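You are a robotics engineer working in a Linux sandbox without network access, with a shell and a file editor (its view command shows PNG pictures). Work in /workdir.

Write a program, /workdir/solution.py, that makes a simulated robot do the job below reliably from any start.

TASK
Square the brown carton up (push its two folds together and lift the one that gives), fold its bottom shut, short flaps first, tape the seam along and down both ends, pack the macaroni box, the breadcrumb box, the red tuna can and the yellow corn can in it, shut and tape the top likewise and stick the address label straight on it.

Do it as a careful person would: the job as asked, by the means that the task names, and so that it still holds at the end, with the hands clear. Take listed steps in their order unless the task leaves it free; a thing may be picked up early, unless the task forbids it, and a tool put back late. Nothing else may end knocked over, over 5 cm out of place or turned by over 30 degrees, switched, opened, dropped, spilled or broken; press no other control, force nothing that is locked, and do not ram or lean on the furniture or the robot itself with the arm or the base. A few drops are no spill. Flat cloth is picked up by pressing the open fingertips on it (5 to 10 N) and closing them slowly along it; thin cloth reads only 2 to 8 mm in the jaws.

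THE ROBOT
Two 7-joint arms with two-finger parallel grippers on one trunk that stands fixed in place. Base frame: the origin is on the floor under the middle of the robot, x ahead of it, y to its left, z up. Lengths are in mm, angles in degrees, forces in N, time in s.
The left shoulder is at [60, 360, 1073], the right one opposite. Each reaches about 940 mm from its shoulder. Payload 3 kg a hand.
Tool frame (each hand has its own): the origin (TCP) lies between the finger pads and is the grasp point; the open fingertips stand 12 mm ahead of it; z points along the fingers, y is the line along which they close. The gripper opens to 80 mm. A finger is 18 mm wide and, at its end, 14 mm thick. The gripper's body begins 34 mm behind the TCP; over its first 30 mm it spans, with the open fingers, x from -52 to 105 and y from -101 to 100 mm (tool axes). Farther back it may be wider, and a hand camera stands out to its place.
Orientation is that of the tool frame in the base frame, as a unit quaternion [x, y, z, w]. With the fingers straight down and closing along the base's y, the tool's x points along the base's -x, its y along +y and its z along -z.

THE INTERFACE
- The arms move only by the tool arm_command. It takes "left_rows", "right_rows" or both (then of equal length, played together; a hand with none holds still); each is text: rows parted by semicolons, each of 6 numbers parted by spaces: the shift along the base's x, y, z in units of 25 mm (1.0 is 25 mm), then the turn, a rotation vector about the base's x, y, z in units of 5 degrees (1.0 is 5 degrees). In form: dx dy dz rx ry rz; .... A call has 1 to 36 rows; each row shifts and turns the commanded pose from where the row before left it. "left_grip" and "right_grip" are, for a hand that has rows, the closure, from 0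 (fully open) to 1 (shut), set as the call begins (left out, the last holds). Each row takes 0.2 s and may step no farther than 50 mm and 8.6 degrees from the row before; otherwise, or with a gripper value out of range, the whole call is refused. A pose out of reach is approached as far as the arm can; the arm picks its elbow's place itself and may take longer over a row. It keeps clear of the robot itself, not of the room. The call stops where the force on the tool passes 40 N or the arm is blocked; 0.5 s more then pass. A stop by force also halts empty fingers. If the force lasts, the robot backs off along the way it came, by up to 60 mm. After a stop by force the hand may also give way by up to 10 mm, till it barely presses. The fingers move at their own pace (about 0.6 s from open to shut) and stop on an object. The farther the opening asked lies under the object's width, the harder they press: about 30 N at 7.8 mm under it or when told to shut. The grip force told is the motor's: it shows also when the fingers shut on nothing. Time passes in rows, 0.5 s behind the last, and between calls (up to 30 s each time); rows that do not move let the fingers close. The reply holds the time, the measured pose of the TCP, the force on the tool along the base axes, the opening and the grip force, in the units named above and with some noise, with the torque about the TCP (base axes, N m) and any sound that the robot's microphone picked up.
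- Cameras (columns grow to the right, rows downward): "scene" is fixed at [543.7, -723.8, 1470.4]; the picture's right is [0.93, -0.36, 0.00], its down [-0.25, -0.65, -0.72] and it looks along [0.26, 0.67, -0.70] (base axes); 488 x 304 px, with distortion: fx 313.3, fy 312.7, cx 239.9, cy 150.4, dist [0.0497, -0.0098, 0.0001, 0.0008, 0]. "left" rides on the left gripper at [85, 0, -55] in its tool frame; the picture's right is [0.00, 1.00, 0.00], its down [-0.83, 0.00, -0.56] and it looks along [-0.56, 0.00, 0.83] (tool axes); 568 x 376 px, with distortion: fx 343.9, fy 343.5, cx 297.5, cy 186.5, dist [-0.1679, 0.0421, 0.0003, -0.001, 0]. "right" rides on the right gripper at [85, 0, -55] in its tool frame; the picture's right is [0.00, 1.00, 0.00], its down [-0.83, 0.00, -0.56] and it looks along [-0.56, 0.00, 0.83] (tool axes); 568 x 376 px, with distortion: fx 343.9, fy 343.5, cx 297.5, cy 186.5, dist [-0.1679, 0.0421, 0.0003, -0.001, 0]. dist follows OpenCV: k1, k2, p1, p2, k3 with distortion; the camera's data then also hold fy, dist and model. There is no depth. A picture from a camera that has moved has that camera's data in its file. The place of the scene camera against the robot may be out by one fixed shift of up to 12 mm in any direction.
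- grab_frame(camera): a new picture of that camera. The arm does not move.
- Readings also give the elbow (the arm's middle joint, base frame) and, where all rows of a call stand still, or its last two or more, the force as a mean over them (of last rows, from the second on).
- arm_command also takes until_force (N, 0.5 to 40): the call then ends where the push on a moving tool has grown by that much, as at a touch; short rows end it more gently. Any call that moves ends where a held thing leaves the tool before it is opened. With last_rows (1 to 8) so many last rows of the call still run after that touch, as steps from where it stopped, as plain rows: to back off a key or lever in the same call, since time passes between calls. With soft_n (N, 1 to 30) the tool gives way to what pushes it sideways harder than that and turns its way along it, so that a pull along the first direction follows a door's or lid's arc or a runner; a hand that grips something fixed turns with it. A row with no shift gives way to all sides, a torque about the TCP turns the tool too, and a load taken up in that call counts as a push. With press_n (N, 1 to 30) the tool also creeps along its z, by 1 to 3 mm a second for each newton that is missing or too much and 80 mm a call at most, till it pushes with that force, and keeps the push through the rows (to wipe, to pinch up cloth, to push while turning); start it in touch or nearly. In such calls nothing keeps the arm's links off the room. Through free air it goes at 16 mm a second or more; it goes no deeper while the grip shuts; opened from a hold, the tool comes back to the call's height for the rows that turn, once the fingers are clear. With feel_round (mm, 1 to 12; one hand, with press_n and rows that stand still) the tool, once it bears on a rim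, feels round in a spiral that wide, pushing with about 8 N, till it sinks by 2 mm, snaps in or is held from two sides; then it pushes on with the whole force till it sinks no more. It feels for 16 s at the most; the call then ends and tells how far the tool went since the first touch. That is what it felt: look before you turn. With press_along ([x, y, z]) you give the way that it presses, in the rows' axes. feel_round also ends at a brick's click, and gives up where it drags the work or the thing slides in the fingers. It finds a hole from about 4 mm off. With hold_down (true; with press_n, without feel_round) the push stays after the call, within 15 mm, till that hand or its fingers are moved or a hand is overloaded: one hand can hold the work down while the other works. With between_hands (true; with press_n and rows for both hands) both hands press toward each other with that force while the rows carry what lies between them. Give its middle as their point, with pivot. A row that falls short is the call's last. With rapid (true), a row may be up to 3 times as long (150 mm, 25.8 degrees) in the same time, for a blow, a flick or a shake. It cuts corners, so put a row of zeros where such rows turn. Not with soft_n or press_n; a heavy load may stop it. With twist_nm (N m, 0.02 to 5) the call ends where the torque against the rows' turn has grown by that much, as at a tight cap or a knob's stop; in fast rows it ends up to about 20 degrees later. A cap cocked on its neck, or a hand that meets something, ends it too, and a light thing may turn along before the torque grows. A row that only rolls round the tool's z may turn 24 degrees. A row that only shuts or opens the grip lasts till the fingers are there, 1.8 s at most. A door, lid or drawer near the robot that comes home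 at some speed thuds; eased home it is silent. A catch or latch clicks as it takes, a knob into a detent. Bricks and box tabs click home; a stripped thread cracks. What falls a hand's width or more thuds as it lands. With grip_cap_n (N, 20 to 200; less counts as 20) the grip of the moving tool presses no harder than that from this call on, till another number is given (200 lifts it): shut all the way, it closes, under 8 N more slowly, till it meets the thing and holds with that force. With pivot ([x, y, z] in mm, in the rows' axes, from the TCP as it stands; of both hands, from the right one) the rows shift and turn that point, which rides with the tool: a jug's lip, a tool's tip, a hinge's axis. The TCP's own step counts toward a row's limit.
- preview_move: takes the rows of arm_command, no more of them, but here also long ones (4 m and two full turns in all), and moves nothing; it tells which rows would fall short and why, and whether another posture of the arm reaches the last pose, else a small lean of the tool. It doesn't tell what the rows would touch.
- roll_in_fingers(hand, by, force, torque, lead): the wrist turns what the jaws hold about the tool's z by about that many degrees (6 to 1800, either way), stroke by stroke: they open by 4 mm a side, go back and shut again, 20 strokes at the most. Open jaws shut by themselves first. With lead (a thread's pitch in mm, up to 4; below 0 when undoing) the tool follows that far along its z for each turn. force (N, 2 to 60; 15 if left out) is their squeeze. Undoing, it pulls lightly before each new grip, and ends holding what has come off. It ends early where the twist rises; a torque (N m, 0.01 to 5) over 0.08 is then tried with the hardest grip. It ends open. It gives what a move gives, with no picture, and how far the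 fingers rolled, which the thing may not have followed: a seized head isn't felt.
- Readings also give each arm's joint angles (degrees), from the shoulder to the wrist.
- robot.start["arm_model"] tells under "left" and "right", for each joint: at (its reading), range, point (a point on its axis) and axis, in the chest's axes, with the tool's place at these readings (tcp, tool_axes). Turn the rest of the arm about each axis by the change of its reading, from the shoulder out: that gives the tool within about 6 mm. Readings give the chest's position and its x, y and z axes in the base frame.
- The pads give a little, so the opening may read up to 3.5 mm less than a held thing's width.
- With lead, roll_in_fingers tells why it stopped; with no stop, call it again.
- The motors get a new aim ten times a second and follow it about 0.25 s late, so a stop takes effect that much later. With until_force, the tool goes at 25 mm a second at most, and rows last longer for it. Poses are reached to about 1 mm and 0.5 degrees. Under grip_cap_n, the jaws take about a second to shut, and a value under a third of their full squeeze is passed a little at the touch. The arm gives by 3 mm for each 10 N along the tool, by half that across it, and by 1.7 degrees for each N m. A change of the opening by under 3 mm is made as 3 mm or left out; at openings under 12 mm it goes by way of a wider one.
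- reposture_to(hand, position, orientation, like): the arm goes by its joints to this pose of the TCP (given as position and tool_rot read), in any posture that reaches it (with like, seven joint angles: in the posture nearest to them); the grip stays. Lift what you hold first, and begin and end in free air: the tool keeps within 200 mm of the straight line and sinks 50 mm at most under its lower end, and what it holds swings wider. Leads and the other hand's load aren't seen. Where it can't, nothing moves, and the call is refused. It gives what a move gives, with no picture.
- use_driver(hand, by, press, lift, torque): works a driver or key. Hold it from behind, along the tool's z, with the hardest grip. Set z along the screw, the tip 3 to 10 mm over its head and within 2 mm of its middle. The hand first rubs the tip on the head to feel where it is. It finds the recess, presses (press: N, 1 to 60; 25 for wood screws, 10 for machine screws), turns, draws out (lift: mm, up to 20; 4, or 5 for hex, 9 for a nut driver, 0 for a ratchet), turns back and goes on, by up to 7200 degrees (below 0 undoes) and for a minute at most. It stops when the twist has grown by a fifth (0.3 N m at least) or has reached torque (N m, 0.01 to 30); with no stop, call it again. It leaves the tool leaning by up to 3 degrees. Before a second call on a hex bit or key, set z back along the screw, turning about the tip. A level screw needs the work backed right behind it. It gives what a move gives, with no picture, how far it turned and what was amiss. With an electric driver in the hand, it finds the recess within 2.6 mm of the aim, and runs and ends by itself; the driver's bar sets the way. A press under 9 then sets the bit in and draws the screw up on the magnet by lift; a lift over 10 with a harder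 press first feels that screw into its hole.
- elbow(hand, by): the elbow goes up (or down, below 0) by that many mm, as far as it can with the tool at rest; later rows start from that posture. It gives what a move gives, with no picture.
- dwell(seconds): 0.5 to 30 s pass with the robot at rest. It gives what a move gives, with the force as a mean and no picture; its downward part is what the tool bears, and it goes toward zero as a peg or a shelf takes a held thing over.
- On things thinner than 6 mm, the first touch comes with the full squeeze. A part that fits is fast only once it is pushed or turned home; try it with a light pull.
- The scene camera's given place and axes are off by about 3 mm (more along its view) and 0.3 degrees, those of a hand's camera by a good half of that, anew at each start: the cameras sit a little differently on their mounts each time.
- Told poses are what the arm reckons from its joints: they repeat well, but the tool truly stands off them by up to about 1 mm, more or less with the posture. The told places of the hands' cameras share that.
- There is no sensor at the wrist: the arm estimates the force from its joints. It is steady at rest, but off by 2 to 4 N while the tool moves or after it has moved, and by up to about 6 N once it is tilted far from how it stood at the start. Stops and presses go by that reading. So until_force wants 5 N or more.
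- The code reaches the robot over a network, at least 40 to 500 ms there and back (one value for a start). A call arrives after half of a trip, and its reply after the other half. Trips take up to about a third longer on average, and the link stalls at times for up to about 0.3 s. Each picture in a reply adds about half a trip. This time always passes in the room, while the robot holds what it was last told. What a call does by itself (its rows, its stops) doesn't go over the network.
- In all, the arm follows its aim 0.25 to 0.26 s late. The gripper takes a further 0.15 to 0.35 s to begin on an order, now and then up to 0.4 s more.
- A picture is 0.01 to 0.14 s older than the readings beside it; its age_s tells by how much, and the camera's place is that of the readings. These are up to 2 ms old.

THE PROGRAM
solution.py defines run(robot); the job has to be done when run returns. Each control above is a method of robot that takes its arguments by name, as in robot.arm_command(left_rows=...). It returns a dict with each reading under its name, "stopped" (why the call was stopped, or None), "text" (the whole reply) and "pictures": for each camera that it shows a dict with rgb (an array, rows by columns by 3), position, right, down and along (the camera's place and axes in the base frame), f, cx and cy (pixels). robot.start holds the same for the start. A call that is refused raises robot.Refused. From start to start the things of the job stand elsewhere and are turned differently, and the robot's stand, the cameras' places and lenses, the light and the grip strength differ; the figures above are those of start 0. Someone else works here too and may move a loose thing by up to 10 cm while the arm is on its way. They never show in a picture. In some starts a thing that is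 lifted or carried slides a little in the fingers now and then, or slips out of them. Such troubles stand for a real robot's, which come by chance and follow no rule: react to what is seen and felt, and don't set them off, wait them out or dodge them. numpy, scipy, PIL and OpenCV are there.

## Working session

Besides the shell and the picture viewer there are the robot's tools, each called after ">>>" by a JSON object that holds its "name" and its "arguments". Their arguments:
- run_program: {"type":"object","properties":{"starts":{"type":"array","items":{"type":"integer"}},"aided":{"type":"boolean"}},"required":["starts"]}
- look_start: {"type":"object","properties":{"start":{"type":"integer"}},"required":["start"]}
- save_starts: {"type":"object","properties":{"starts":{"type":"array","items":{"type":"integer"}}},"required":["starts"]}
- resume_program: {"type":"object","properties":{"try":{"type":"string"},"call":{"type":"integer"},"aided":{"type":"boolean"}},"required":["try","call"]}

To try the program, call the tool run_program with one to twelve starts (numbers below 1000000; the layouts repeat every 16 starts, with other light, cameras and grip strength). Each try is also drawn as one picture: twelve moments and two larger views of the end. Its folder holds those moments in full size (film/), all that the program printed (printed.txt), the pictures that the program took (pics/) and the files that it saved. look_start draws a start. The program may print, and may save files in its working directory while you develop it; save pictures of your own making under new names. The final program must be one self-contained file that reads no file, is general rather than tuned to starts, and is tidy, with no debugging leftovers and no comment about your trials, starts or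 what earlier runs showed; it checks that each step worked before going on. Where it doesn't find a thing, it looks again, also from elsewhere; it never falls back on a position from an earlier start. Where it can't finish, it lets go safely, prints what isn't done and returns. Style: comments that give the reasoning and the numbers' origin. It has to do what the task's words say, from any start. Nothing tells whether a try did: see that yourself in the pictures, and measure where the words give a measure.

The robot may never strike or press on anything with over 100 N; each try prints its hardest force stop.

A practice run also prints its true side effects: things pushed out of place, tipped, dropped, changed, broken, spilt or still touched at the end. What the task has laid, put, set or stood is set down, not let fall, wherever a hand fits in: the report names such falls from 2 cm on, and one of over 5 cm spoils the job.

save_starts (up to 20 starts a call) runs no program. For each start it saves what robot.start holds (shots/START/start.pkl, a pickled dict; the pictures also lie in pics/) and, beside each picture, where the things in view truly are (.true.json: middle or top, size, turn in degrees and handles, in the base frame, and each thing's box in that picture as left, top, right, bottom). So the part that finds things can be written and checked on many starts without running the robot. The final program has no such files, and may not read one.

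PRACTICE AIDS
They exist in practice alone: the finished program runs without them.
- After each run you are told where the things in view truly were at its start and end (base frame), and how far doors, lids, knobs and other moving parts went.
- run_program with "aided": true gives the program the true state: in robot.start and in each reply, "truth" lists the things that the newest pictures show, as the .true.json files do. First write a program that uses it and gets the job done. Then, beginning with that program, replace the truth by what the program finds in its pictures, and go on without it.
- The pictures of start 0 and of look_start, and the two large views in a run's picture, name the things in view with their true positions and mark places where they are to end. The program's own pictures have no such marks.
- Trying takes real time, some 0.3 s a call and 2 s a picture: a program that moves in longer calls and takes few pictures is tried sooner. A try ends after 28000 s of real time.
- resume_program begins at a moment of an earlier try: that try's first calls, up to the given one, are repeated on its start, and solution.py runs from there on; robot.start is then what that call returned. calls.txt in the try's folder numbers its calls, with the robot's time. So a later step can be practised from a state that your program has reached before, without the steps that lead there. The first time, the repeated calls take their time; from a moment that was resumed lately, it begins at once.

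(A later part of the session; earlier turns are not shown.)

```bash
cd /workdir && ls -la . src dev && wc -l src/*.py && cat src/a_base.py
```

```text
.:
total 104
drwxr-xr-x  8 agent agent  4096 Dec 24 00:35 .
drwxr-xr-x 22 root  root   4096 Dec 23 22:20 ..
drwxr-xr-x  2 agent agent  4096 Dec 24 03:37 dev
drwxr-xr-x  2 agent agent  4096 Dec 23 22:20 pics
drwxr-xr-x 36 agent agent  4096 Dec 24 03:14 runs
drwxr-xr-x 18 agent agent  4096 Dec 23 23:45 shots
-rw-r--r--  1 agent agent 72221 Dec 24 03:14 solution.py
drwxr-xr-x  2 agent agent  4096 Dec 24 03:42 src
drwxr-xr-x  3 agent agent  4096 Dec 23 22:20 start0

dev:
total 180
drwxr-xr-x 2 agent agent 4096 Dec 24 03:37 .
drwxr-xr-x 8 agent agent 4096 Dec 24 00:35 ..
-rwxr-xr-x 1 agent agent  747 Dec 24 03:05 b
-rw-r--r-- 1 agent agent 1881 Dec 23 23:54 cam.py
-rw-r--r-- 1 agent agent 6481 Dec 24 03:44 dry.py
-rw-r--r-- 1 agent agent  993 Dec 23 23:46 e1.py
-rw-r--r-- 1 agent agent  626 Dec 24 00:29 e10.py
-rw-r--r-- 1 agent agent  810 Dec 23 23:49 e2.py
-rw-r--r-- 1 agent agent 1374 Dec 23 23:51 e3.py
-rw-r--r-- 1 agent agent 1045 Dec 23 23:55 e4.py
-rw-r--r-- 1 agent agent  817 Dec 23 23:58 e5.py
-rw-r--r-- 1 agent agent  582 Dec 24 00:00 e6.py
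-rw-r--r-- 1 agent agent 1314 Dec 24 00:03 e7.py
-rw-r--r-- 1 agent agent 1470 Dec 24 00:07 e8.py
-rw-r--r-- 1 agent agent 1448 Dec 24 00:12 e9.py
-rw-r--r-- 1 agent agent 1519 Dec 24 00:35 f1.py
-rw-r--r-- 1 agent agent 2089 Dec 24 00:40 f2.py
-rw-r--r-- 1 agent agent 1670 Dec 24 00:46 f3.py
-rw-r--r-- 1 agent agent 1023 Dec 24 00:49 f4.py
-rw-r--r-- 1 agent agent 1507 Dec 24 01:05 f5.py
-rw-r--r-- 1 agent agent 1450 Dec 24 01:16 f6.py
-rw-r--r-- 1 agent agent 1330 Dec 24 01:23 f7.py
-rw-r--r-- 1 agent agent 2721 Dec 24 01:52 f8.py
-rw-r--r-- 1 agent agent 2159 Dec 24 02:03 g1.py
-rw-r--r-- 1 agent agent 2114 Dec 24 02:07 g2.py
-rw-r--r-- 1 agent agent 1954 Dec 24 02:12 g3.py
-rw-r--r-- 1 agent agent 1464 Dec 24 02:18 g4.py
-rw-r--r-- 1 agent agent 1119 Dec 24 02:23 g5.py
-rw-r--r-- 1 agent agent 3284 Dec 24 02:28 g6.py
-rw-r--r-- 1 agent agent 1048 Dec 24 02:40 g7.py
-rw-r--r-- 1 agent agent 1279 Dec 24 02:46 g8.py
-rw-r--r-- 1 agent agent 2505 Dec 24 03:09 hooks.py
-rw-r--r-- 1 agent agent 1565 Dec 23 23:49 kin.py
-rwxr-xr-x 1 agent agent   60 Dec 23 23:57 last
-rw-r--r-- 1 agent agent 1604 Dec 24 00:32 lay.py
-rw-r--r-- 1 agent agent 2351 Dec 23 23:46 lib0.py
-rw-r--r-- 1 agent agent 4464 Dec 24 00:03 lib1.py
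-rwxr-xr-x 1 agent agent  871 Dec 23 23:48 mont.py
-rw-r--r-- 1 agent agent   28 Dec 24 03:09 p.py
-rw-r--r-- 1 agent agent  187 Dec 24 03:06 rep.py
-rw-r--r-- 1 agent agent 2694 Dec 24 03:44 stubs.py
-rw-r--r-- 1 agent agent  885 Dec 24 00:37 tab.py
-rw-r--r-- 1 agent agent 1806 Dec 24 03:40 vis.py

src:
total 84
drwxr-xr-x 2 agent agent  4096 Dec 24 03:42 .
drwxr-xr-x 8 agent agent  4096 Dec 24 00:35 ..
-rw-r--r-- 1 agent agent 11407 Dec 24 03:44 a_base.py
-rw-r--r-- 1 agent agent  4135 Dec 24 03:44 b_model.py
-rw-r--r-- 1 agent agent 12085 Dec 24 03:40 c_sight.py
-rw-r--r-- 1 agent agent  6053 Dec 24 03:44 d_find.py
-rw-r--r-- 1 agent agent 35617 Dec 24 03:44 j_job.py
  287 src/a_base.py
   79 src/b_model.py
  213 src/c_sight.py
  113 src/d_find.py
  685 src/j_job.py
 1377 total
from itertools import chain, islice

import cv2
import numpy as np
from scipy.spatial.transform import Rotation

X, Y, Z = np.eye(3)
L, R = 'left', 'right'
SIDE = {L: 1, R: -1}
CAMERA = np.array([85, 0, -55.0])       # in the tool's axes
SHOULDER = {h: np.array([60, 360 * SIDE[h], 1073.0]) for h in (L, R)}


def vec(*a):
    return np.array(a, float)


def unit(v):
    v = np.asarray(v, float)
    return v / np.linalg.norm(v)


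def sind(a):
    return np.sin(np.radians(a))


def cosd(a):
    return np.cos(np.radians(a))


def heading(a):
    """The level unit vector at a degrees from the base's x."""
    return vec(cosd(a), sind(a), 0)


def azimuth(v):
    return np.degrees(np.arctan2(v[1], v[0]))


def wrapped(a, period=360):
    return (a + period / 2) % period - period / 2


def turn(axis, degrees):
    return Rotation.from_rotvec(unit(axis) * np.radians(degrees)).as_matrix()


def turn_between(a, b):
    """The rotation vector, in degrees, that takes orientation a to b."""
    return np.degrees(Rotation.from_matrix(b @ a.T).as_rotvec())


def leaning(camera, lean=0, roll=0):
    """The tool pointing down, with its camera on the side of this azimuth.

    lean swings the fingers toward the camera's side, which raises the camera; roll then turns the tool
    about that level direction, which raises one finger over the other.
    """
    x = heading(camera)
    y = np.cross(-Z, x)
    return turn(x, roll) @ turn(y, lean) @ np.column_stack([x, y, -Z])


def backed(pose, by):
    """The pose drawn back along the fingers."""
    return pose[0] - by * pose[1][:, 2], pose[1]


def shifted(pose, by):
    return pose[0] + by, pose[1]


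class Frame:
    """Upright axes at some place."""

    def __init__(self, origin, yaw=0.0):
        self.origin, self.yaw, self.rot = np.array(origin, float), yaw, turn(Z, yaw)

    def point(self, x, y, z):
        return self.origin + self.rot @ vec(x, y, z)

    def moved(self, x, y, z, yaw=0):
        return Frame(self.point(x, y, z), self.yaw + yaw)

    def tip(self, point, camera, lean=0, roll=0, edge=0):
        """The pose with the fingertips at this point: their middle, or their edge toward (1) or away
        from (-1) the camera. They stand 12 mm ahead of the TCP and are 18 mm wide."""
        rot = leaning(self.yaw + camera, lean, roll)
        return self.point(*point) - 12 * rot[:, 2] - 9 * edge * rot[:, 0], rot


class Trouble(Exception):
    """A step could not be done."""


class Stopped(Trouble):
    """The robot ended a move early."""


class Arm:
    """Kinematics of one arm, from the model that the robot gives."""

    def __init__(self, start, hand):
        model = start['arm_model'][hand]
        chest = np.array(start['chest position'])
        self.at = np.array(model['at'], float)
        self.low, self.high = (np.array(model['range'], float) + [4, -4]).T
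        self.low[3] = max(self.low[3], 30)      # short of the stretched elbow
        self.points = np.array(model['point']) + chest
        self.axes = np.array([unit(a) for a in model['axis']])
        self.tcp = np.array(model['tcp']) + chest
        self.rot = Rotation.from_matrix(np.array(model['tool_axes']).T).as_matrix()

    def forward(self, q):
        steps = Rotation.from_rotvec(self.axes * np.radians(q - self.at)[:, None]).as_matrix()
        rot, shift, points, axes = np.eye(3), np.zeros(3), [], []
        for point, axis, step in zip(self.points, self.axes, steps):
            points.append(rot @ point + shift)
            axes.append(rot @ axis)
            shift = shift + rot @ (point - step @ point)
            rot = rot @ step
        return rot @ self.tcp + shift, rot @ self.rot, np.array(points), np.array(axes)

    def solve(self, p, rot, q):
        """Joint angles for a pose, searched from q, and how far (mm) they miss it."""
        q = np.clip(np.array(q, float), self.low, self.high)
        for _ in range(40):
            here, here_rot, points, axes = self.forward(q)
            error = np.r_[(p - here) / 300, np.radians(turn_between(here_rot, rot))]
            if np.linalg.norm(error) < 1e-3:
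                break
            jacobian = np.vstack([np.cross(axes, here - points).T / 300, axes.T])
            free = np.ones(7)
            for _ in range(3):
                j = jacobian * free
                dq = np.degrees(j.T @ np.linalg.solve(j @ j.T + 1e-3 * np.eye(6), error))
                held = ((q <= self.low) & (dq < 0)) | ((q >= self.high) & (dq > 0))
                if not held.any():
                    break
                free[held] = 0
            q = np.clip(q + dq * min(1, 20 / max(1e-9, abs(dq).max())), self.low, self.high)
        return q, 300 * np.linalg.norm(error)


class Hands:
    """The robot, commanded by absolute poses instead of rows."""

    def __init__(self, robot):
        self.robot = robot
        self.last = robot.start
        self.arms = {h: Arm(robot.start, h) for h in (L, R)}
        self.aim = {h: self.pose(h) for h in (L, R)}
        self.heard = ''

    def call(self, name, **arguments):
        reply = getattr(self.robot, name)(**arguments)
        if 'left_position' in reply:
            self.last = reply
        self.heard += ' '.join(line for line in reply['text'].split('\n') if line.startswith('heard'))
        return reply

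    def pose(self, hand):
        rot = Rotation.from_quat(self.last[hand + '_tool_rot']).as_matrix()
        return np.array(self.last[hand + '_position'], float), rot

    def force(self, hand):
        return np.array(self.last[hand + '_contact_force'], float)

    def gap(self, hand):
        return self.last[hand + '_finger_gap']

    def joints(self, hand):
        return np.array(self.last[hand + '_joint angles'], float)

    def follow(self, ways, step=45, swing=8, gaps=None, **options):
        """Play lists of poses, {hand: [(position, orientation), ...]}, together.

        step (mm) and swing (degrees) are the most per row of 0.2 s.
        """
        rows, ends = {h: [] for h in ways}, {h: [] for h in ways}
        at = {h: self.aim[h] for h in ways}
        for i in range(max(len(way) for way in ways.values())):
            legs = {}
            for h, way in ways.items():
                p, rot = way[min(i, len(way) - 1)]
                legs[h] = (p - at[h][0], turn_between(at[h][1], rot))
            n = max(max(np.linalg.norm(d) / step, np.linalg.norm(r) / swing) for d, r in legs.values())
            n = max(1, int(np.ceil(n - 1e-6)))
            for h, (d, r) in legs.items():
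                for _ in range(n):
                    rows[h].append(' '.join('%.4f' % v for v in np.r_[d / n / 25, r / n / 5]))
                    at[h] = (at[h][0] + d / n, Rotation.from_rotvec(np.radians(r / n)).as_matrix() @ at[h][1])
                    ends[h].append(at[h])
        for h, gap in (gaps or {}).items():
            options[h + '_grip'] = 1 - gap / 80
        count = len(next(iter(rows.values())))
        for first in range(0, count, 36):
            reply = self.call('arm_command', **{h + '_rows': '; '.join(rows[h][first:first + 36]) for h in ways},
                              **options)
            for h in ways:
                self.aim[h] = ends[h][min(first + 36, count) - 1]
            # 40 N, the most that the arm pushes with, bend it by less than this.
            short = any(np.linalg.norm(self.pose(h)[0] - self.aim[h][0]) > 25 or
                        np.linalg.norm(turn_between(self.pose(h)[1], self.aim[h][1])) > 10 for h in ways)
            if reply['stopped'] or short:
                self.settle(ways)
                raise Stopped(reply['stopped'] or 'a pose was out of reach')

    def settle(self, hands):
        """Count the next rows from where the hands are, so that small errors don't add up."""
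        for h in hands:
            self.aim[h] = self.pose(h)

    def move(self, hand, *poses, gap=None, **options):
        self.follow({hand: poses}, gaps=None if gap is None else {hand: gap}, **options)

    def shift(self, hand, by, **options):
        self.move(hand, shifted(self.aim[hand], by), **options)

    def meets(self, hand, *poses, force=10, **options):
        """Move slowly, and tell whether the hand met something on the way and stopped there."""
        try:
            self.move(hand, *poses, until_force=force, **options)
        except Stopped:
            return True
        return False

    def grip(self, hand, gap, **options):
        self.shift(hand, np.zeros(3), gap=gap, **options)
        return self.gap(hand)

    def wait(self, seconds):
        self.call('dwell', seconds=seconds)

    def travel(self, goals, over, gaps=None):
        """Take hands through free air to poses: up to the height over, across, and down.

        The last joint can't go all round, so the tool's turn about the vertical is counted out in full
        instead of being taken the shortest way.
        """
        spans = {}
        for h, (p, rot) in goals.items():
            here, here_rot = self.aim[h]
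            spans[h] = (self.unwound(h, here, here_rot, 180 + SIDE[h] * self.joints(h)[6]),
                        self.unwound(h, p, rot, 180 - SIDE[h] * 45))
        count = 1 + int(max(np.linalg.norm(b - a) for a, b in spans.values()) / 8)
        ways = {}
        for h, (a, b) in spans.items():
            first, last = (vec(p[0], p[1], max(p[2], over)) for p in (self.aim[h][0], goals[h][0]))
            ways[h] = []
            for t in np.linspace(0, 1, count + 1):
                *swing, camera = a + t * (b - a)
                rot = Rotation.from_rotvec(np.radians([*swing, 0])).as_matrix() @ leaning(camera)
                ways[h].append((first + t * (last - first), rot))
            ways[h].append(goals[h])
        self.follow(ways, step=48, swing=8.4, gaps=gaps)
        self.settle(goals)

    def unwound(self, hand, p, rot, near):
        """The fingers' swing from straight down (about x and y) and the camera's azimuth, the latter
        within half a turn of near, which is counted from the direction in which the arm reaches."""
        axis = np.cross(-Z, rot[:, 2])
        sine = np.linalg.norm(axis)
        swing = axis / max(sine, 1e-9) * np.arctan2(sine, -rot[2, 2])
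        camera = azimuth(Rotation.from_rotvec(-swing).apply(rot[:, 0]))
        near += azimuth(p - SHOULDER[hand])
        return vec(*np.degrees(swing[:2]), near + wrapped(camera - near))

    def posture(self, hand, pose):
        """Joint angles for a pose with the elbow up, and how far they miss it."""
        p, rot = pose
        reach = azimuth(p - SHOULDER[hand])
        last = SIDE[hand] * (self.unwound(hand, p, rot, 180 - SIDE[hand] * 45)[2] - reach - 180)
        return self.arms[hand].solve(p, rot, vec(-SIDE[hand] * reach, 50, 0, 80, 0, 50, last))

    def reaches(self, hand, pose):
        return self.posture(hand, pose)[1] < 1

    def unwind(self, hand):
        """With the upper arm upright, joints 1 and 3 can wind up against each other until one of them
        meets its end. This undoes that; the hand has to be high in free air."""
        if abs(self.joints(hand)[2]) > 35:
            p, rot = self.aim[hand]
            self.call('reposture_to', hand=hand, position=p.tolist(),
                      orientation=Rotation.from_matrix(rot).as_quat().tolist(),
                      like=self.posture(hand, (p, rot))[0].tolist())
            self.settle([hand])
```

```bash
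cd /workdir && cat src/b_model.py src/c_sight.py
```

```text
# Sizes in mm, measured on the things themselves.
TABLE = 750.0                   # the table top's height
LENGTH, WIDTH, FLAP = 220, 150, 75      # the carton's inside, and the length of its flaps
CARD = 3.4                      # the card's thickness
WALL = 101                      # from hinge to hinge; the short flaps' hinges lie a card's thickness lower
UPENDED_RIM = TABLE + 177       # the long flaps' hinges while the carton stands on its open top flaps
UPRIGHT_RIM = TABLE + 104.5     # and while it stands on its taped bottom
LABEL = (114, 76)
FEEDER_TOP = TABLE + 75
GUN_AXIS = TABLE + 29           # the middle of the tape gun's handle as it lies

MACARONI, BREADCRUMBS, TUNA, CORN = 'macaroni box', 'breadcrumb box', 'tuna can', 'corn can'
BOXES, CANS = (BREADCRUMBS, MACARONI), (TUNA, CORN)
SIZES = {MACARONI: (110, 54, 40), BREADCRUMBS: (90, 50, 34), TUNA: (55, 55, 38), CORN: (55, 55, 42)}
COLOURS = {MACARONI: 'blue', BREADCRUMBS: 'orange', TUNA: 'red', CORN: 'yellow'}


def on_flap(angle, radius, off=CARD):
    """The point on a flap's outer face, as (outward, up) from its hinge; angle is 0 upright, 90 shut."""
    return off * cosd(angle) - radius * sind(angle), off * sind(angle) + radius * cosd(angle)


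class Block(Frame):
    """An upright box or cylinder, with its axes at the middle of its foot."""

    def __init__(self, frame, size, cylinder=False):
        super().__init__(frame.origin, frame.yaw)
        self.size, self.cylinder = size, cylinder

    def at(self, frame):
        return Block(frame, self.size, self.cylinder)

    def turned_from(self, other):
        return 0 if self.cylinder else wrapped(self.yaw - other.yaw, 180)

    def outline(self):
        """Points round its foot and its top."""
        length, width, height = self.size
        if self.cylinder:
            ring = [heading(a) * width / 2 for a in range(0, 360, 10)]
        else:
            ring = [vec(*p, 0) * (length, width, 0) for t in np.linspace(-0.5, 0.5, 6)
                    for p in ((t, -0.5), (t, 0.5), (-0.5, t), (0.5, t))]
        return np.vstack([ring, ring + height * Z]) @ self.rot.T + self.origin

    def distance(self, points):
        """Roughly how far the nearest of these points lies outside it."""
        x, y, z = ((points - self.origin) @ self.rot).T
        length, width, height = self.size
        aside = np.hypot(x, y) - width / 2 if self.cylinder else np.maximum(abs(x) - length / 2, abs(y) - width / 2)
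        return np.maximum(aside, abs(z - height / 2) - height / 2).min()

    def grasp(self, camera, lean, roll, depth, along=0):
        """The pose with the fingertips this far below its top, and this far from its middle toward the
        camera's side. What bears is the pads' last 10 mm, whose middle is 7 mm ahead of the TCP."""
        rot = leaning(camera, lean, roll)
        return self.origin + (self.size[2] - depth + 5) * Z + along * heading(camera) - 7 * rot[:, 2], rot


def open_carton(rim):
    """The upright carton as Blocks, with its long flaps spread by 50 degrees."""
    return [Block(rim.moved(0, 0, -WALL - CARD), (LENGTH + 10, WIDTH + 8, WALL + FLAP)),
            *(Block(rim.moved(0, 0, up - 8), (LENGTH, WIDTH + 2.4 * up, 20)) for up in (15, 30, 45))]


def hand_parts(gap):
    """The hand as boxes: ranges of the tool's x and y, and of the distance behind the fingertips."""
    fingers = [((-9, 9), sorted((s * gap / 2, s * (gap / 2 + thick))), d)
               for s in (-1, 1) for thick, d in ((14, (0, 18)), (24, (25, 46)))]
    body, camera, bracket, wrist = (((-24, 24), (-101, 101), (46, 105)), ((64, 106), (-21, 21), (46, 88)),
                                    ((-52, 31), (-18, 18), (62, 102)), ((-44, 44), (-44, 44), (115, 200)))
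    return fingers + [body, camera, bracket, wrist]


def hand_points(pose, gap):
    """Points through the whole hand, less than 25 mm apart."""
    grids = [np.meshgrid(*(np.linspace(a, b, 2 + int((b - a) / 25)) for a, b in part)) for part in hand_parts(gap)]
    x, y, d = np.hstack([np.reshape(grid, (3, -1)) for grid in grids])
    return np.column_stack([x, y, 12 - d]) @ pose[1].T + pose[0]
class View:
    """One picture: its camera, and which of its pixels have which colour."""

    def __init__(self, picture, tint, hands):
        """tint is the table's tones in this camera; hands are the (pose, gap) of those that may hide things."""
        self.position = np.array(picture['position'])
        self.axes = np.array([picture[axis] for axis in ('right', 'down', 'along')])
        self.matrix = np.array([[picture['f'], 0, picture['cx']], [0, picture['fy'], picture['cy']], [0, 0, 1]])
        self.dist = np.array(picture['dist'], float)
        self.rgb = picture['rgb'].astype(np.float32)
        self.open = np.ones(self.rgb.shape[:2], np.uint8)
        for (p, rot), gap in hands:
            for (x0, x1), (y0, y1), (d0, d1) in hand_parts(gap):
                part = box((x0 - 2, x1 + 2), (y0 - 3, y1 + 3), (6 - d1, 13 - d0)) @ rot.T + p
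                if self.ideal(part)[1].min() > 20:
                    cv2.fillConvexPoly(self.open, cv2.convexHull(self.project(part).astype(np.int32)), 0)

        # Against white, the table has red and blue of -0.14 and -0.09; card has 0.24 and -0.30, the floor
        # 0.09 and -0.10, tape 0.4 and -0.6. The limits lie between such neighbours.
        red, blue, light = self.tones(picture)
        red, blue = red - tint[0] - 0.14, blue - tint[1] - 0.09
        self.warmth = red - blue
        table = (red < -0.07) & (blue < 0.02) & (blue > -0.3)
        brown = (red > 0.12) & (blue < -0.2)
        self.masks = {'table': table, 'not table': ~table, 'brown': brown,
                      'metal': ~table & ~(brown & (red < 0.33) & (blue > -0.42)),
                      'blue': blue > 0.12, 'orange': (red > 0.33) & (blue < -0.75),
                      'red': (red > 0.4) & (blue > -0.3), 'yellow': (red > 0) & (red < 0.3) & (blue < -0.6),
                      'white': (abs(red) < 0.07) & (abs(blue) < 0.12) & (light > tint[2] - 0.5)}
        for colour in ('blue', 'orange', 'white'):      # closed over the print on them
            self.masks[colour] = cv2.morphologyEx(np.uint8(self.masks[colour]), cv2.MORPH_CLOSE, np.ones((5, 5)))

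    @staticmethod
    def tones(picture):
        """Logarithms of red over green and of blue over green, which shade leaves alone, and of green."""
        r, g, b = np.log(cv2.GaussianBlur(picture['rgb'].astype(np.float32), (0, 0), 0.8) + 4).transpose(2, 0, 1)
        return r - g, b - g, g

    @staticmethod
    def tint(picture):
        """The table's tones: it is the least red of all that isn't blue."""
        red, blue, light = View.tones(picture)
        table = (blue < 0.12) & (blue - red < 0.25) & (light > np.median(light) - 0.7)
        table &= red < np.percentile(red[table], 8) + 0.05
        return [np.median(tone[table]) for tone in (red, blue, light)]

    def ideal(self, points):
        """Places in a picture without distortion, in focal lengths, and depths."""
        local = (points - self.position) @ self.axes.T
        return local[..., :2] / np.maximum(local[..., 2:], 1), local[..., 2]

    def project(self, points):
        x, y = np.moveaxis(self.ideal(points)[0], -1, 0)
        k1, k2, p1, p2, k3 = self.dist
        r2 = np.minimum(x * x + y * y, 1.5)         # the lens's formula only holds up to the picture's corners
        gain = 1 + r2 * (k1 + r2 * (k2 + r2 * k3)) + 2 * (p1 * y + p2 * x) * (r2 < 1.5)
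        bent = np.stack([x * gain + p2 * r2, y * gain + p1 * r2], -1)
        return np.clip(bent * self.matrix.diagonal()[:2] + self.matrix[:2, 2], -9999, 9999)

    def on_level(self, pixel, z):
        x, y = cv2.undistortPoints(np.array([[pixel]], float), self.matrix, self.dist)[0, 0]
        ray = vec(x, y, 1) @ self.axes
        return self.position + ray * (z - self.position[2]) / min(ray[2], -0.01)

    @staticmethod
    def sample(image, pixels):
        """The image's values at a table of pixels; 0 outside it."""
        return cv2.remap(np.float32(image), np.float32(pixels), None, cv2.INTER_LINEAR)

    def finger(self, pose, side, gap):
        """Where an open finger's dark pad seems to meet its light back, and where its tip seems to end: y
        and z on the face that it turns to the camera, as if the fingers stood 80 mm apart."""
        def patch(ys, zs):
            points = np.stack(np.broadcast_arrays(9, side * (ys[:, None] + gap / 2 - 40), zs), -1)
            return np.log(self.sample(self.rgb, self.project(points @ pose[1].T + pose[0])) + 10)

        ys, zs = np.arange(43, 57, 0.1), np.arange(3, 16, 0.1)
        light = patch(ys, np.arange(-1, 4, 0.3)).mean((1, 2))
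        y = ys[3 + np.argmax(light[6:] - light[:-6])]
        colours = patch(y + np.arange(-6, 4, 0.3), zs)
        return y, zs[3 + np.argmax(np.median(np.linalg.norm(colours[:, 6:] - colours[:, :-6], axis=2), 0))]

    def spots(self, colour, z):
        """Where patches of a colour lie, if they are at this height; the largest first."""
        mask = cv2.morphologyEx(np.uint8(self.masks[colour]) & self.open, cv2.MORPH_OPEN, np.ones((2, 2)))
        _, _, stats, middles = cv2.connectedComponentsWithStats(mask)
        return [self.on_level(middles[i], z) for i in 1 + np.argsort(-stats[1:, 4]) if stats[i, 4] > 15]

    def silhouette(self, parts):
        """Points about 5 px apart on the outline of convex parts, as weights of the parts' corners, and
        the outline's outward normals there."""
        corners = np.vstack(parts)
        ideal, pick = np.float32(self.ideal(corners)[0] * self.matrix[0, 0]), np.eye(len(corners))
        weights, steps, first = [], [], 0
        covered = np.zeros(self.open.shape, np.uint8)
        for part in parts:
            hull = first + cv2.convexHull(ideal[first:first + len(part)], returnPoints=False)[:, 0]
            ring = []
            for a, b in zip(hull, np.roll(hull, -1)):
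                count = 1 + int(min(np.linalg.norm(ideal[b] - ideal[a]) / 5, 150))
                edge = [pick[a] + (pick[b] - pick[a]) * (i + 0.5) / count for i in range(count)]
                ring += [pick[a], *edge]
                weights += edge
                steps += [(pick[b] - pick[a]) / 100] * count
            cv2.fillPoly(covered, [np.int32(self.project(ring @ corners).round())], 1)
            first += len(part)
        weights = np.array(weights)
        pixels = self.project(weights @ corners)
        normals = (self.project((weights + steps) @ corners) - pixels)[:, ::-1] * (1, -1)
        normals /= np.linalg.norm(normals, axis=1, keepdims=True) + 1e-9
        keep = (self.sample(covered, [pixels + 3 * normals])[0] < 0.5) & (self.sample(self.open, [pixels])[0] > 0.9)
        return weights[keep], pixels[keep], normals[keep]

    def edges(self, colours, pixels, normals, reach):
        """For each point, how far along its normal the nearest end of one of these colours lies, whether
        there is one within reach, and whether the colour is there just inside the point."""
        offsets = np.arange(-reach - 3, reach + 4)
        lines = pixels[:, None] + offsets[:, None] * normals[:, None]
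        profiles = np.array([self.sample(self.masks[colour], lines) for colour in colours])
        windows = np.lib.stride_tricks.sliding_window_view
        steps = (windows(profiles, 7, -1) @ vec(1, 1, 1, 0, -1, -1, -1) / 3).max(0)
        steps *= windows(self.sample(self.open, lines), 7, -1).min(-1)
        best = (steps - 0.25 * abs(offsets[3:-3]) / reach).argmax(1)
        # A mask ends early or late in a blurred edge; the true one lies half way between the colours.
        across = offsets[3 + best][:, None] + np.arange(-3, 3.1, 0.5)
        shades = self.sample(self.rgb, pixels[:, None] + across[..., None] * normals[:, None])
        contrast = shades[:, :1] - shades[:, -1:]
        inner = ((shades - shades[:, -1:]) * contrast).sum(-1) / ((contrast ** 2).sum(-1) + 1)
        edge = across[:, 0] + 0.5 * inner.clip(0, 1).sum(1) - 0.25
        return edge, steps[np.arange(len(best)), best] > 0.6, profiles[:, :, reach:reach + 2].max((0, 2)) > 0.5


def box(x, y, z):
    return np.array([(a, b, c) for a in x for b in y for c in z], float)


def disc(x, y, radius, z):
    return np.array([vec(x, y, c) + radius * heading(a) for a in range(0, 360, 15) for c in z])


class Fit:
    """A shape, moved about on its level until its outline lies on the edges of its colours.

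    shape(*extras) gives convex parts in its own axes; extras are (expected value, spread).
    """

    def __init__(self, views, shape, colours, guess, extras=(), reaches=(24, 12, 6, 4)):
        self.views, self.shape, self.colours, self.z = views, shape, colours, guess.origin[2]
        expected, spreads = np.array([(guess.origin[0], 30), (guess.origin[1], 30), (guess.yaw, 20), *extras]).T
        self.values = expected
        for reach in reaches:
            matches = self.match(reach)
            for _ in range(3):
                # Gauss-Newton steps, in which far-off matches count for little.
                misses = self.misses(self.values, matches)
                slopes = np.array([self.misses(self.values + step, matches) - misses
                                   for step in 0.1 * np.eye(len(expected))]) / 0.1
                weighted = slopes / (1 + (4 * misses / reach) ** 2)
                self.values = self.values - np.linalg.solve(weighted @ slopes.T + np.diag(spreads ** -2),
                                                            weighted @ misses + (self.values - expected) / spreads ** 2)
        self.match(2)
        self.frame, self.extras = self.place(self.values), self.values[3:]

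    def place(self, values):
        return Frame((values[0], values[1], self.z), values[2])

    def parts(self, values):
        frame = self.place(values)
        return [part @ frame.rot.T + frame.origin for part in self.shape(*values[3:])]

    def match(self, reach):
        """Pair the outline with edges. Of the outline in view, the share edged has an edge near it, and
        the share filled has the colour inside it."""
        matches, counts = [], np.zeros(3)
        for view in self.views:
            weights, pixels, normals = view.silhouette(self.parts(self.values))
            if len(pixels):
                edge, found, filled = view.edges(self.colours, pixels, normals, reach)
                matches.append((view, weights[found], normals[found], (pixels + edge[:, None] * normals)[found]))
                counts += len(found), found.sum(), filled.sum()
        self.points = counts[0]
        self.edged, self.filled = counts[1:] / max(counts[0], 20)
        return matches

    def misses(self, values, matches):
        corners = np.vstack(self.parts(values))
        return np.concatenate([[]] + [((view.project(weights @ corners) - goals) * normals).sum(1)
                                      for view, weights, normals, goals in matches])


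class Eyes:
    """The hands' cameras. Each sits up to 4 mm off its told place, which its own fingers show."""

    def __init__(self):
        self.tints, self.fingers = {}, {L: [], R: []}

    def view(self, reply, camera):
        """The View for a picture in one of the robot's replies."""
        picture = reply['pictures'][camera]
        hands = {h: ((np.array(reply[h + '_position']), Rotation.from_quat(reply[h + '_tool_rot']).as_matrix()),
                     reply[h + '_finger_gap']) for h in (L, R)}
        if camera not in self.tints:
            self.tints[camera] = View.tint(picture)
        view = View(picture, self.tints[camera], hands.values())
        if camera in hands:
            pose, gap = hands[camera]
            if gap > 78:
                self.fingers[camera].append([view.finger(pose, side, gap) for side in (1, -1)])
            (left, _), (right, _) = np.median(self.fingers[camera], 0)
            seen = vec(9, (left - right) / 2, np.median(np.array(self.fingers[camera])[..., 1]))
            # With the camera in its told place, the pads end at y = 49.4 and z = 9.9.
            view.position += pose[1] @ (vec(9, 0, 9.9) - CAMERA - 2 * 49.4 / (left + right) * (seen - CAMERA))
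        return view
```

```bash
cd /workdir && cat src/d_find.py
```

```text
class NotSeen(Trouble):
    """The pictures don't show a thing, or not in the state that was expected."""


def best_fit(what, views, shape, colours, guesses, extras=(), least=0.55):
    """The best Fit from these first guesses; one that leaves no doubt ends the search."""
    best = None
    for guess in guesses:
        fit = Fit(views, shape, colours, guess, extras)
        if fit.filled > 0.8 and fit.edged > (best.edged if best else least):
            best = fit
            if fit.edged > (1 + least) / 2:
                break
    if best is None:
        raise NotSeen('did not see ' + what)
    return best


def patches(views, colour, z, level, yaws):
    """Guesses from the patches of a colour that would lie over the table at the height z."""
    for view in views:
        for x, y, _ in [spot for spot in view.spots(colour, z) if 450 < spot[0] < 1020 and abs(spot[1]) < 750][:6]:
            yield from (Frame((x, y, level), yaw) for yaw in yaws)


def around(guess):
    """The guess, then places up to 100 mm from it."""
    return [guess] + [guess.moved(*by * heading(a), yaw) for by, yaw in ((40, 0), (40, 20), (40, -20), (85, 0))
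                      for a in range(0, 360, 60)]


def see_table(views):
    """The x of the table's near edge and the y of its left edge."""
    xs, ys = np.arange(400, 950), np.arange(600, -500, -1)
    plan = np.stack(np.broadcast_arrays(xs[:, None], ys, TABLE), -1)
    green = np.max([view.sample(view.masks['table'] * view.open, view.project(plan)) for view in views], 0) > 0.5
    green = cv2.morphologyEx(np.uint8(green), cv2.MORPH_OPEN, np.ones((9, 9))) > 0
    if green.mean() < 0.1:
        raise NotSeen('did not see the table')
    # Things hide parts of the edges, so the outer quarter of the readings counts.
    return (np.percentile(xs[green.argmax(0)[green.any(0)]], 25), np.percentile(ys[green.argmax(1)[green.any(1)]], 75))


def see_flat(views, guess=None):
    """The middle of the flat carton, y toward its left fold. Each layer has one long and one short wall."""
    wall, reach, fold = WALL / 2, WALL / 2 + FLAP, (LENGTH + WIDTH) / 2
    parts = [box((-reach, reach), (-32, fold - 3), (0, CARD)), box((-reach, reach), (3 - fold, 32), (8.5, 12)),
             box((CARD - reach, reach - CARD), (3 - fold, fold - 3), (3, 8)), box((-wall, wall), (-fold, fold), (3, 8))]
    guesses = chain([guess] if guess else [], patches(views, 'brown', TABLE + 10, TABLE, (0, -20, 20)),
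                    around(guess) if guess else [])
    return best_fit('the flat carton', views, lambda: parts, ['brown'], guesses).frame


def see_goods(views, name, guess=None):
    length, width, height = SIZES[name]
    if name in CANS:
        part, colours, yaws = disc(0, 0, width / 2, (0, height)), ['metal'], [0]
    else:
        part = box((-length / 2, length / 2), (-width / 2, width / 2), (0, height))
        colours, yaws = [COLOURS[name], 'not table'], [0, 90, 45, 135]      # glare can wash its own colour out
    guesses = chain([guess] if guess else [], patches(views, COLOURS[name], TABLE + height / 2, TABLE, yaws))
    return Block(best_fit('the ' + name, views, lambda: [part], colours, guesses).frame, SIZES[name], name in CANS)


def see_gun(views, guess=None):
    """The tape gun by its red handle and hub: the handle's middle, x toward the roll."""
    parts = [box((-58.6, 67.2), (-10.3, 10.3), (-18, 18)), disc(126, 26.4, 37.3, (27.5, 28.5))]
    guesses = chain([guess] if guess else [], patches(views, 'red', GUN_AXIS + 10, GUN_AXIS, range(0, 360, 30)))
    return best_fit('the tape gun', views, lambda: parts, ['red'], guesses, least=0.7).frame


def see_label(views, guess=None):
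    """The middle of the label's near end, x along it."""
    length, width = LABEL
    level = guess.origin[2] if guess else FEEDER_TOP
    guesses = chain([guess] if guess else [],
                    (middle.moved(-length / 2, 0, 0) for middle in patches(views, 'white', level, level, (0, -25, 25))))
    return best_fit('the label', views, lambda: [box((-1, length), (-width / 2, width / 2), (0, 0.1))], ['white'],
                    guesses, least=0.7).frame


def see_tube(views, guess):
    """The squared carton on its side: the middle of its top, and its shear in degrees short of square."""
    def shape(shear):
        tube = box((-WALL / 2 - FLAP, WALL / 2 + FLAP), (-LENGTH / 2 - CARD, LENGTH / 2 + CARD), (-WIDTH - 2 * CARD, 0))
        return [tube - np.outer(tube[:, 2] + WIDTH / 2 + CARD, Y) * sind(shear)]

    fit = best_fit('the squared carton', views, shape, ['brown'], around(guess), [(0, 10)])
    fit.frame.shear = fit.extras[0]
    return fit.frame


def see_carton(views, guess, long_flaps, short_flaps):
    """The standing carton, with its upper flaps at about these angles: the middle of its rim, x along the
    seam, and its shear in degrees."""
    def flap(angle, half_width, hinge, outward, down):
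        section = [on_flap(angle, radius, off) for radius in (0, FLAP) for off in (0, CARD)]
        return np.array([(hinge + out) * outward + side * half_width * np.cross(Z, outward) + (up - down) * Z
                         for out, up in section for side in (-1, 1)])

    def shape(left, right, far, near, shear):
        x, y = LENGTH / 2 + CARD, WIDTH / 2 + CARD
        parts = [box((-x, x), (-y, y), (TABLE - guess.origin[2], 0)),
                 flap(left, LENGTH / 2 - 2, WIDTH / 2, Y, 0), flap(right, LENGTH / 2 - 2, WIDTH / 2, -Y, 0),
                 flap(far, WIDTH / 2 - 2, LENGTH / 2, X, CARD), flap(near, WIDTH / 2 - 2, LENGTH / 2, -X, CARD)]
        return [part + np.outer(part[:, 1], X) * sind(shear) for part in parts]

    extras = [(long_flaps, 10)] * 2 + [(short_flaps, 10)] * 2 + [(0, 2)]
    fit = best_fit('the carton as it should stand', views, shape, ['brown'], around(guess), extras)
    if abs(fit.extras[:2] - long_flaps).max() > (8 if long_flaps == 90 else 20):
        raise NotSeen('the long flaps stand at %.0f and %.0f degrees' % tuple(fit.extras[:2]))
    fit.frame.shear = fit.extras[4]
    return fit.frame
```

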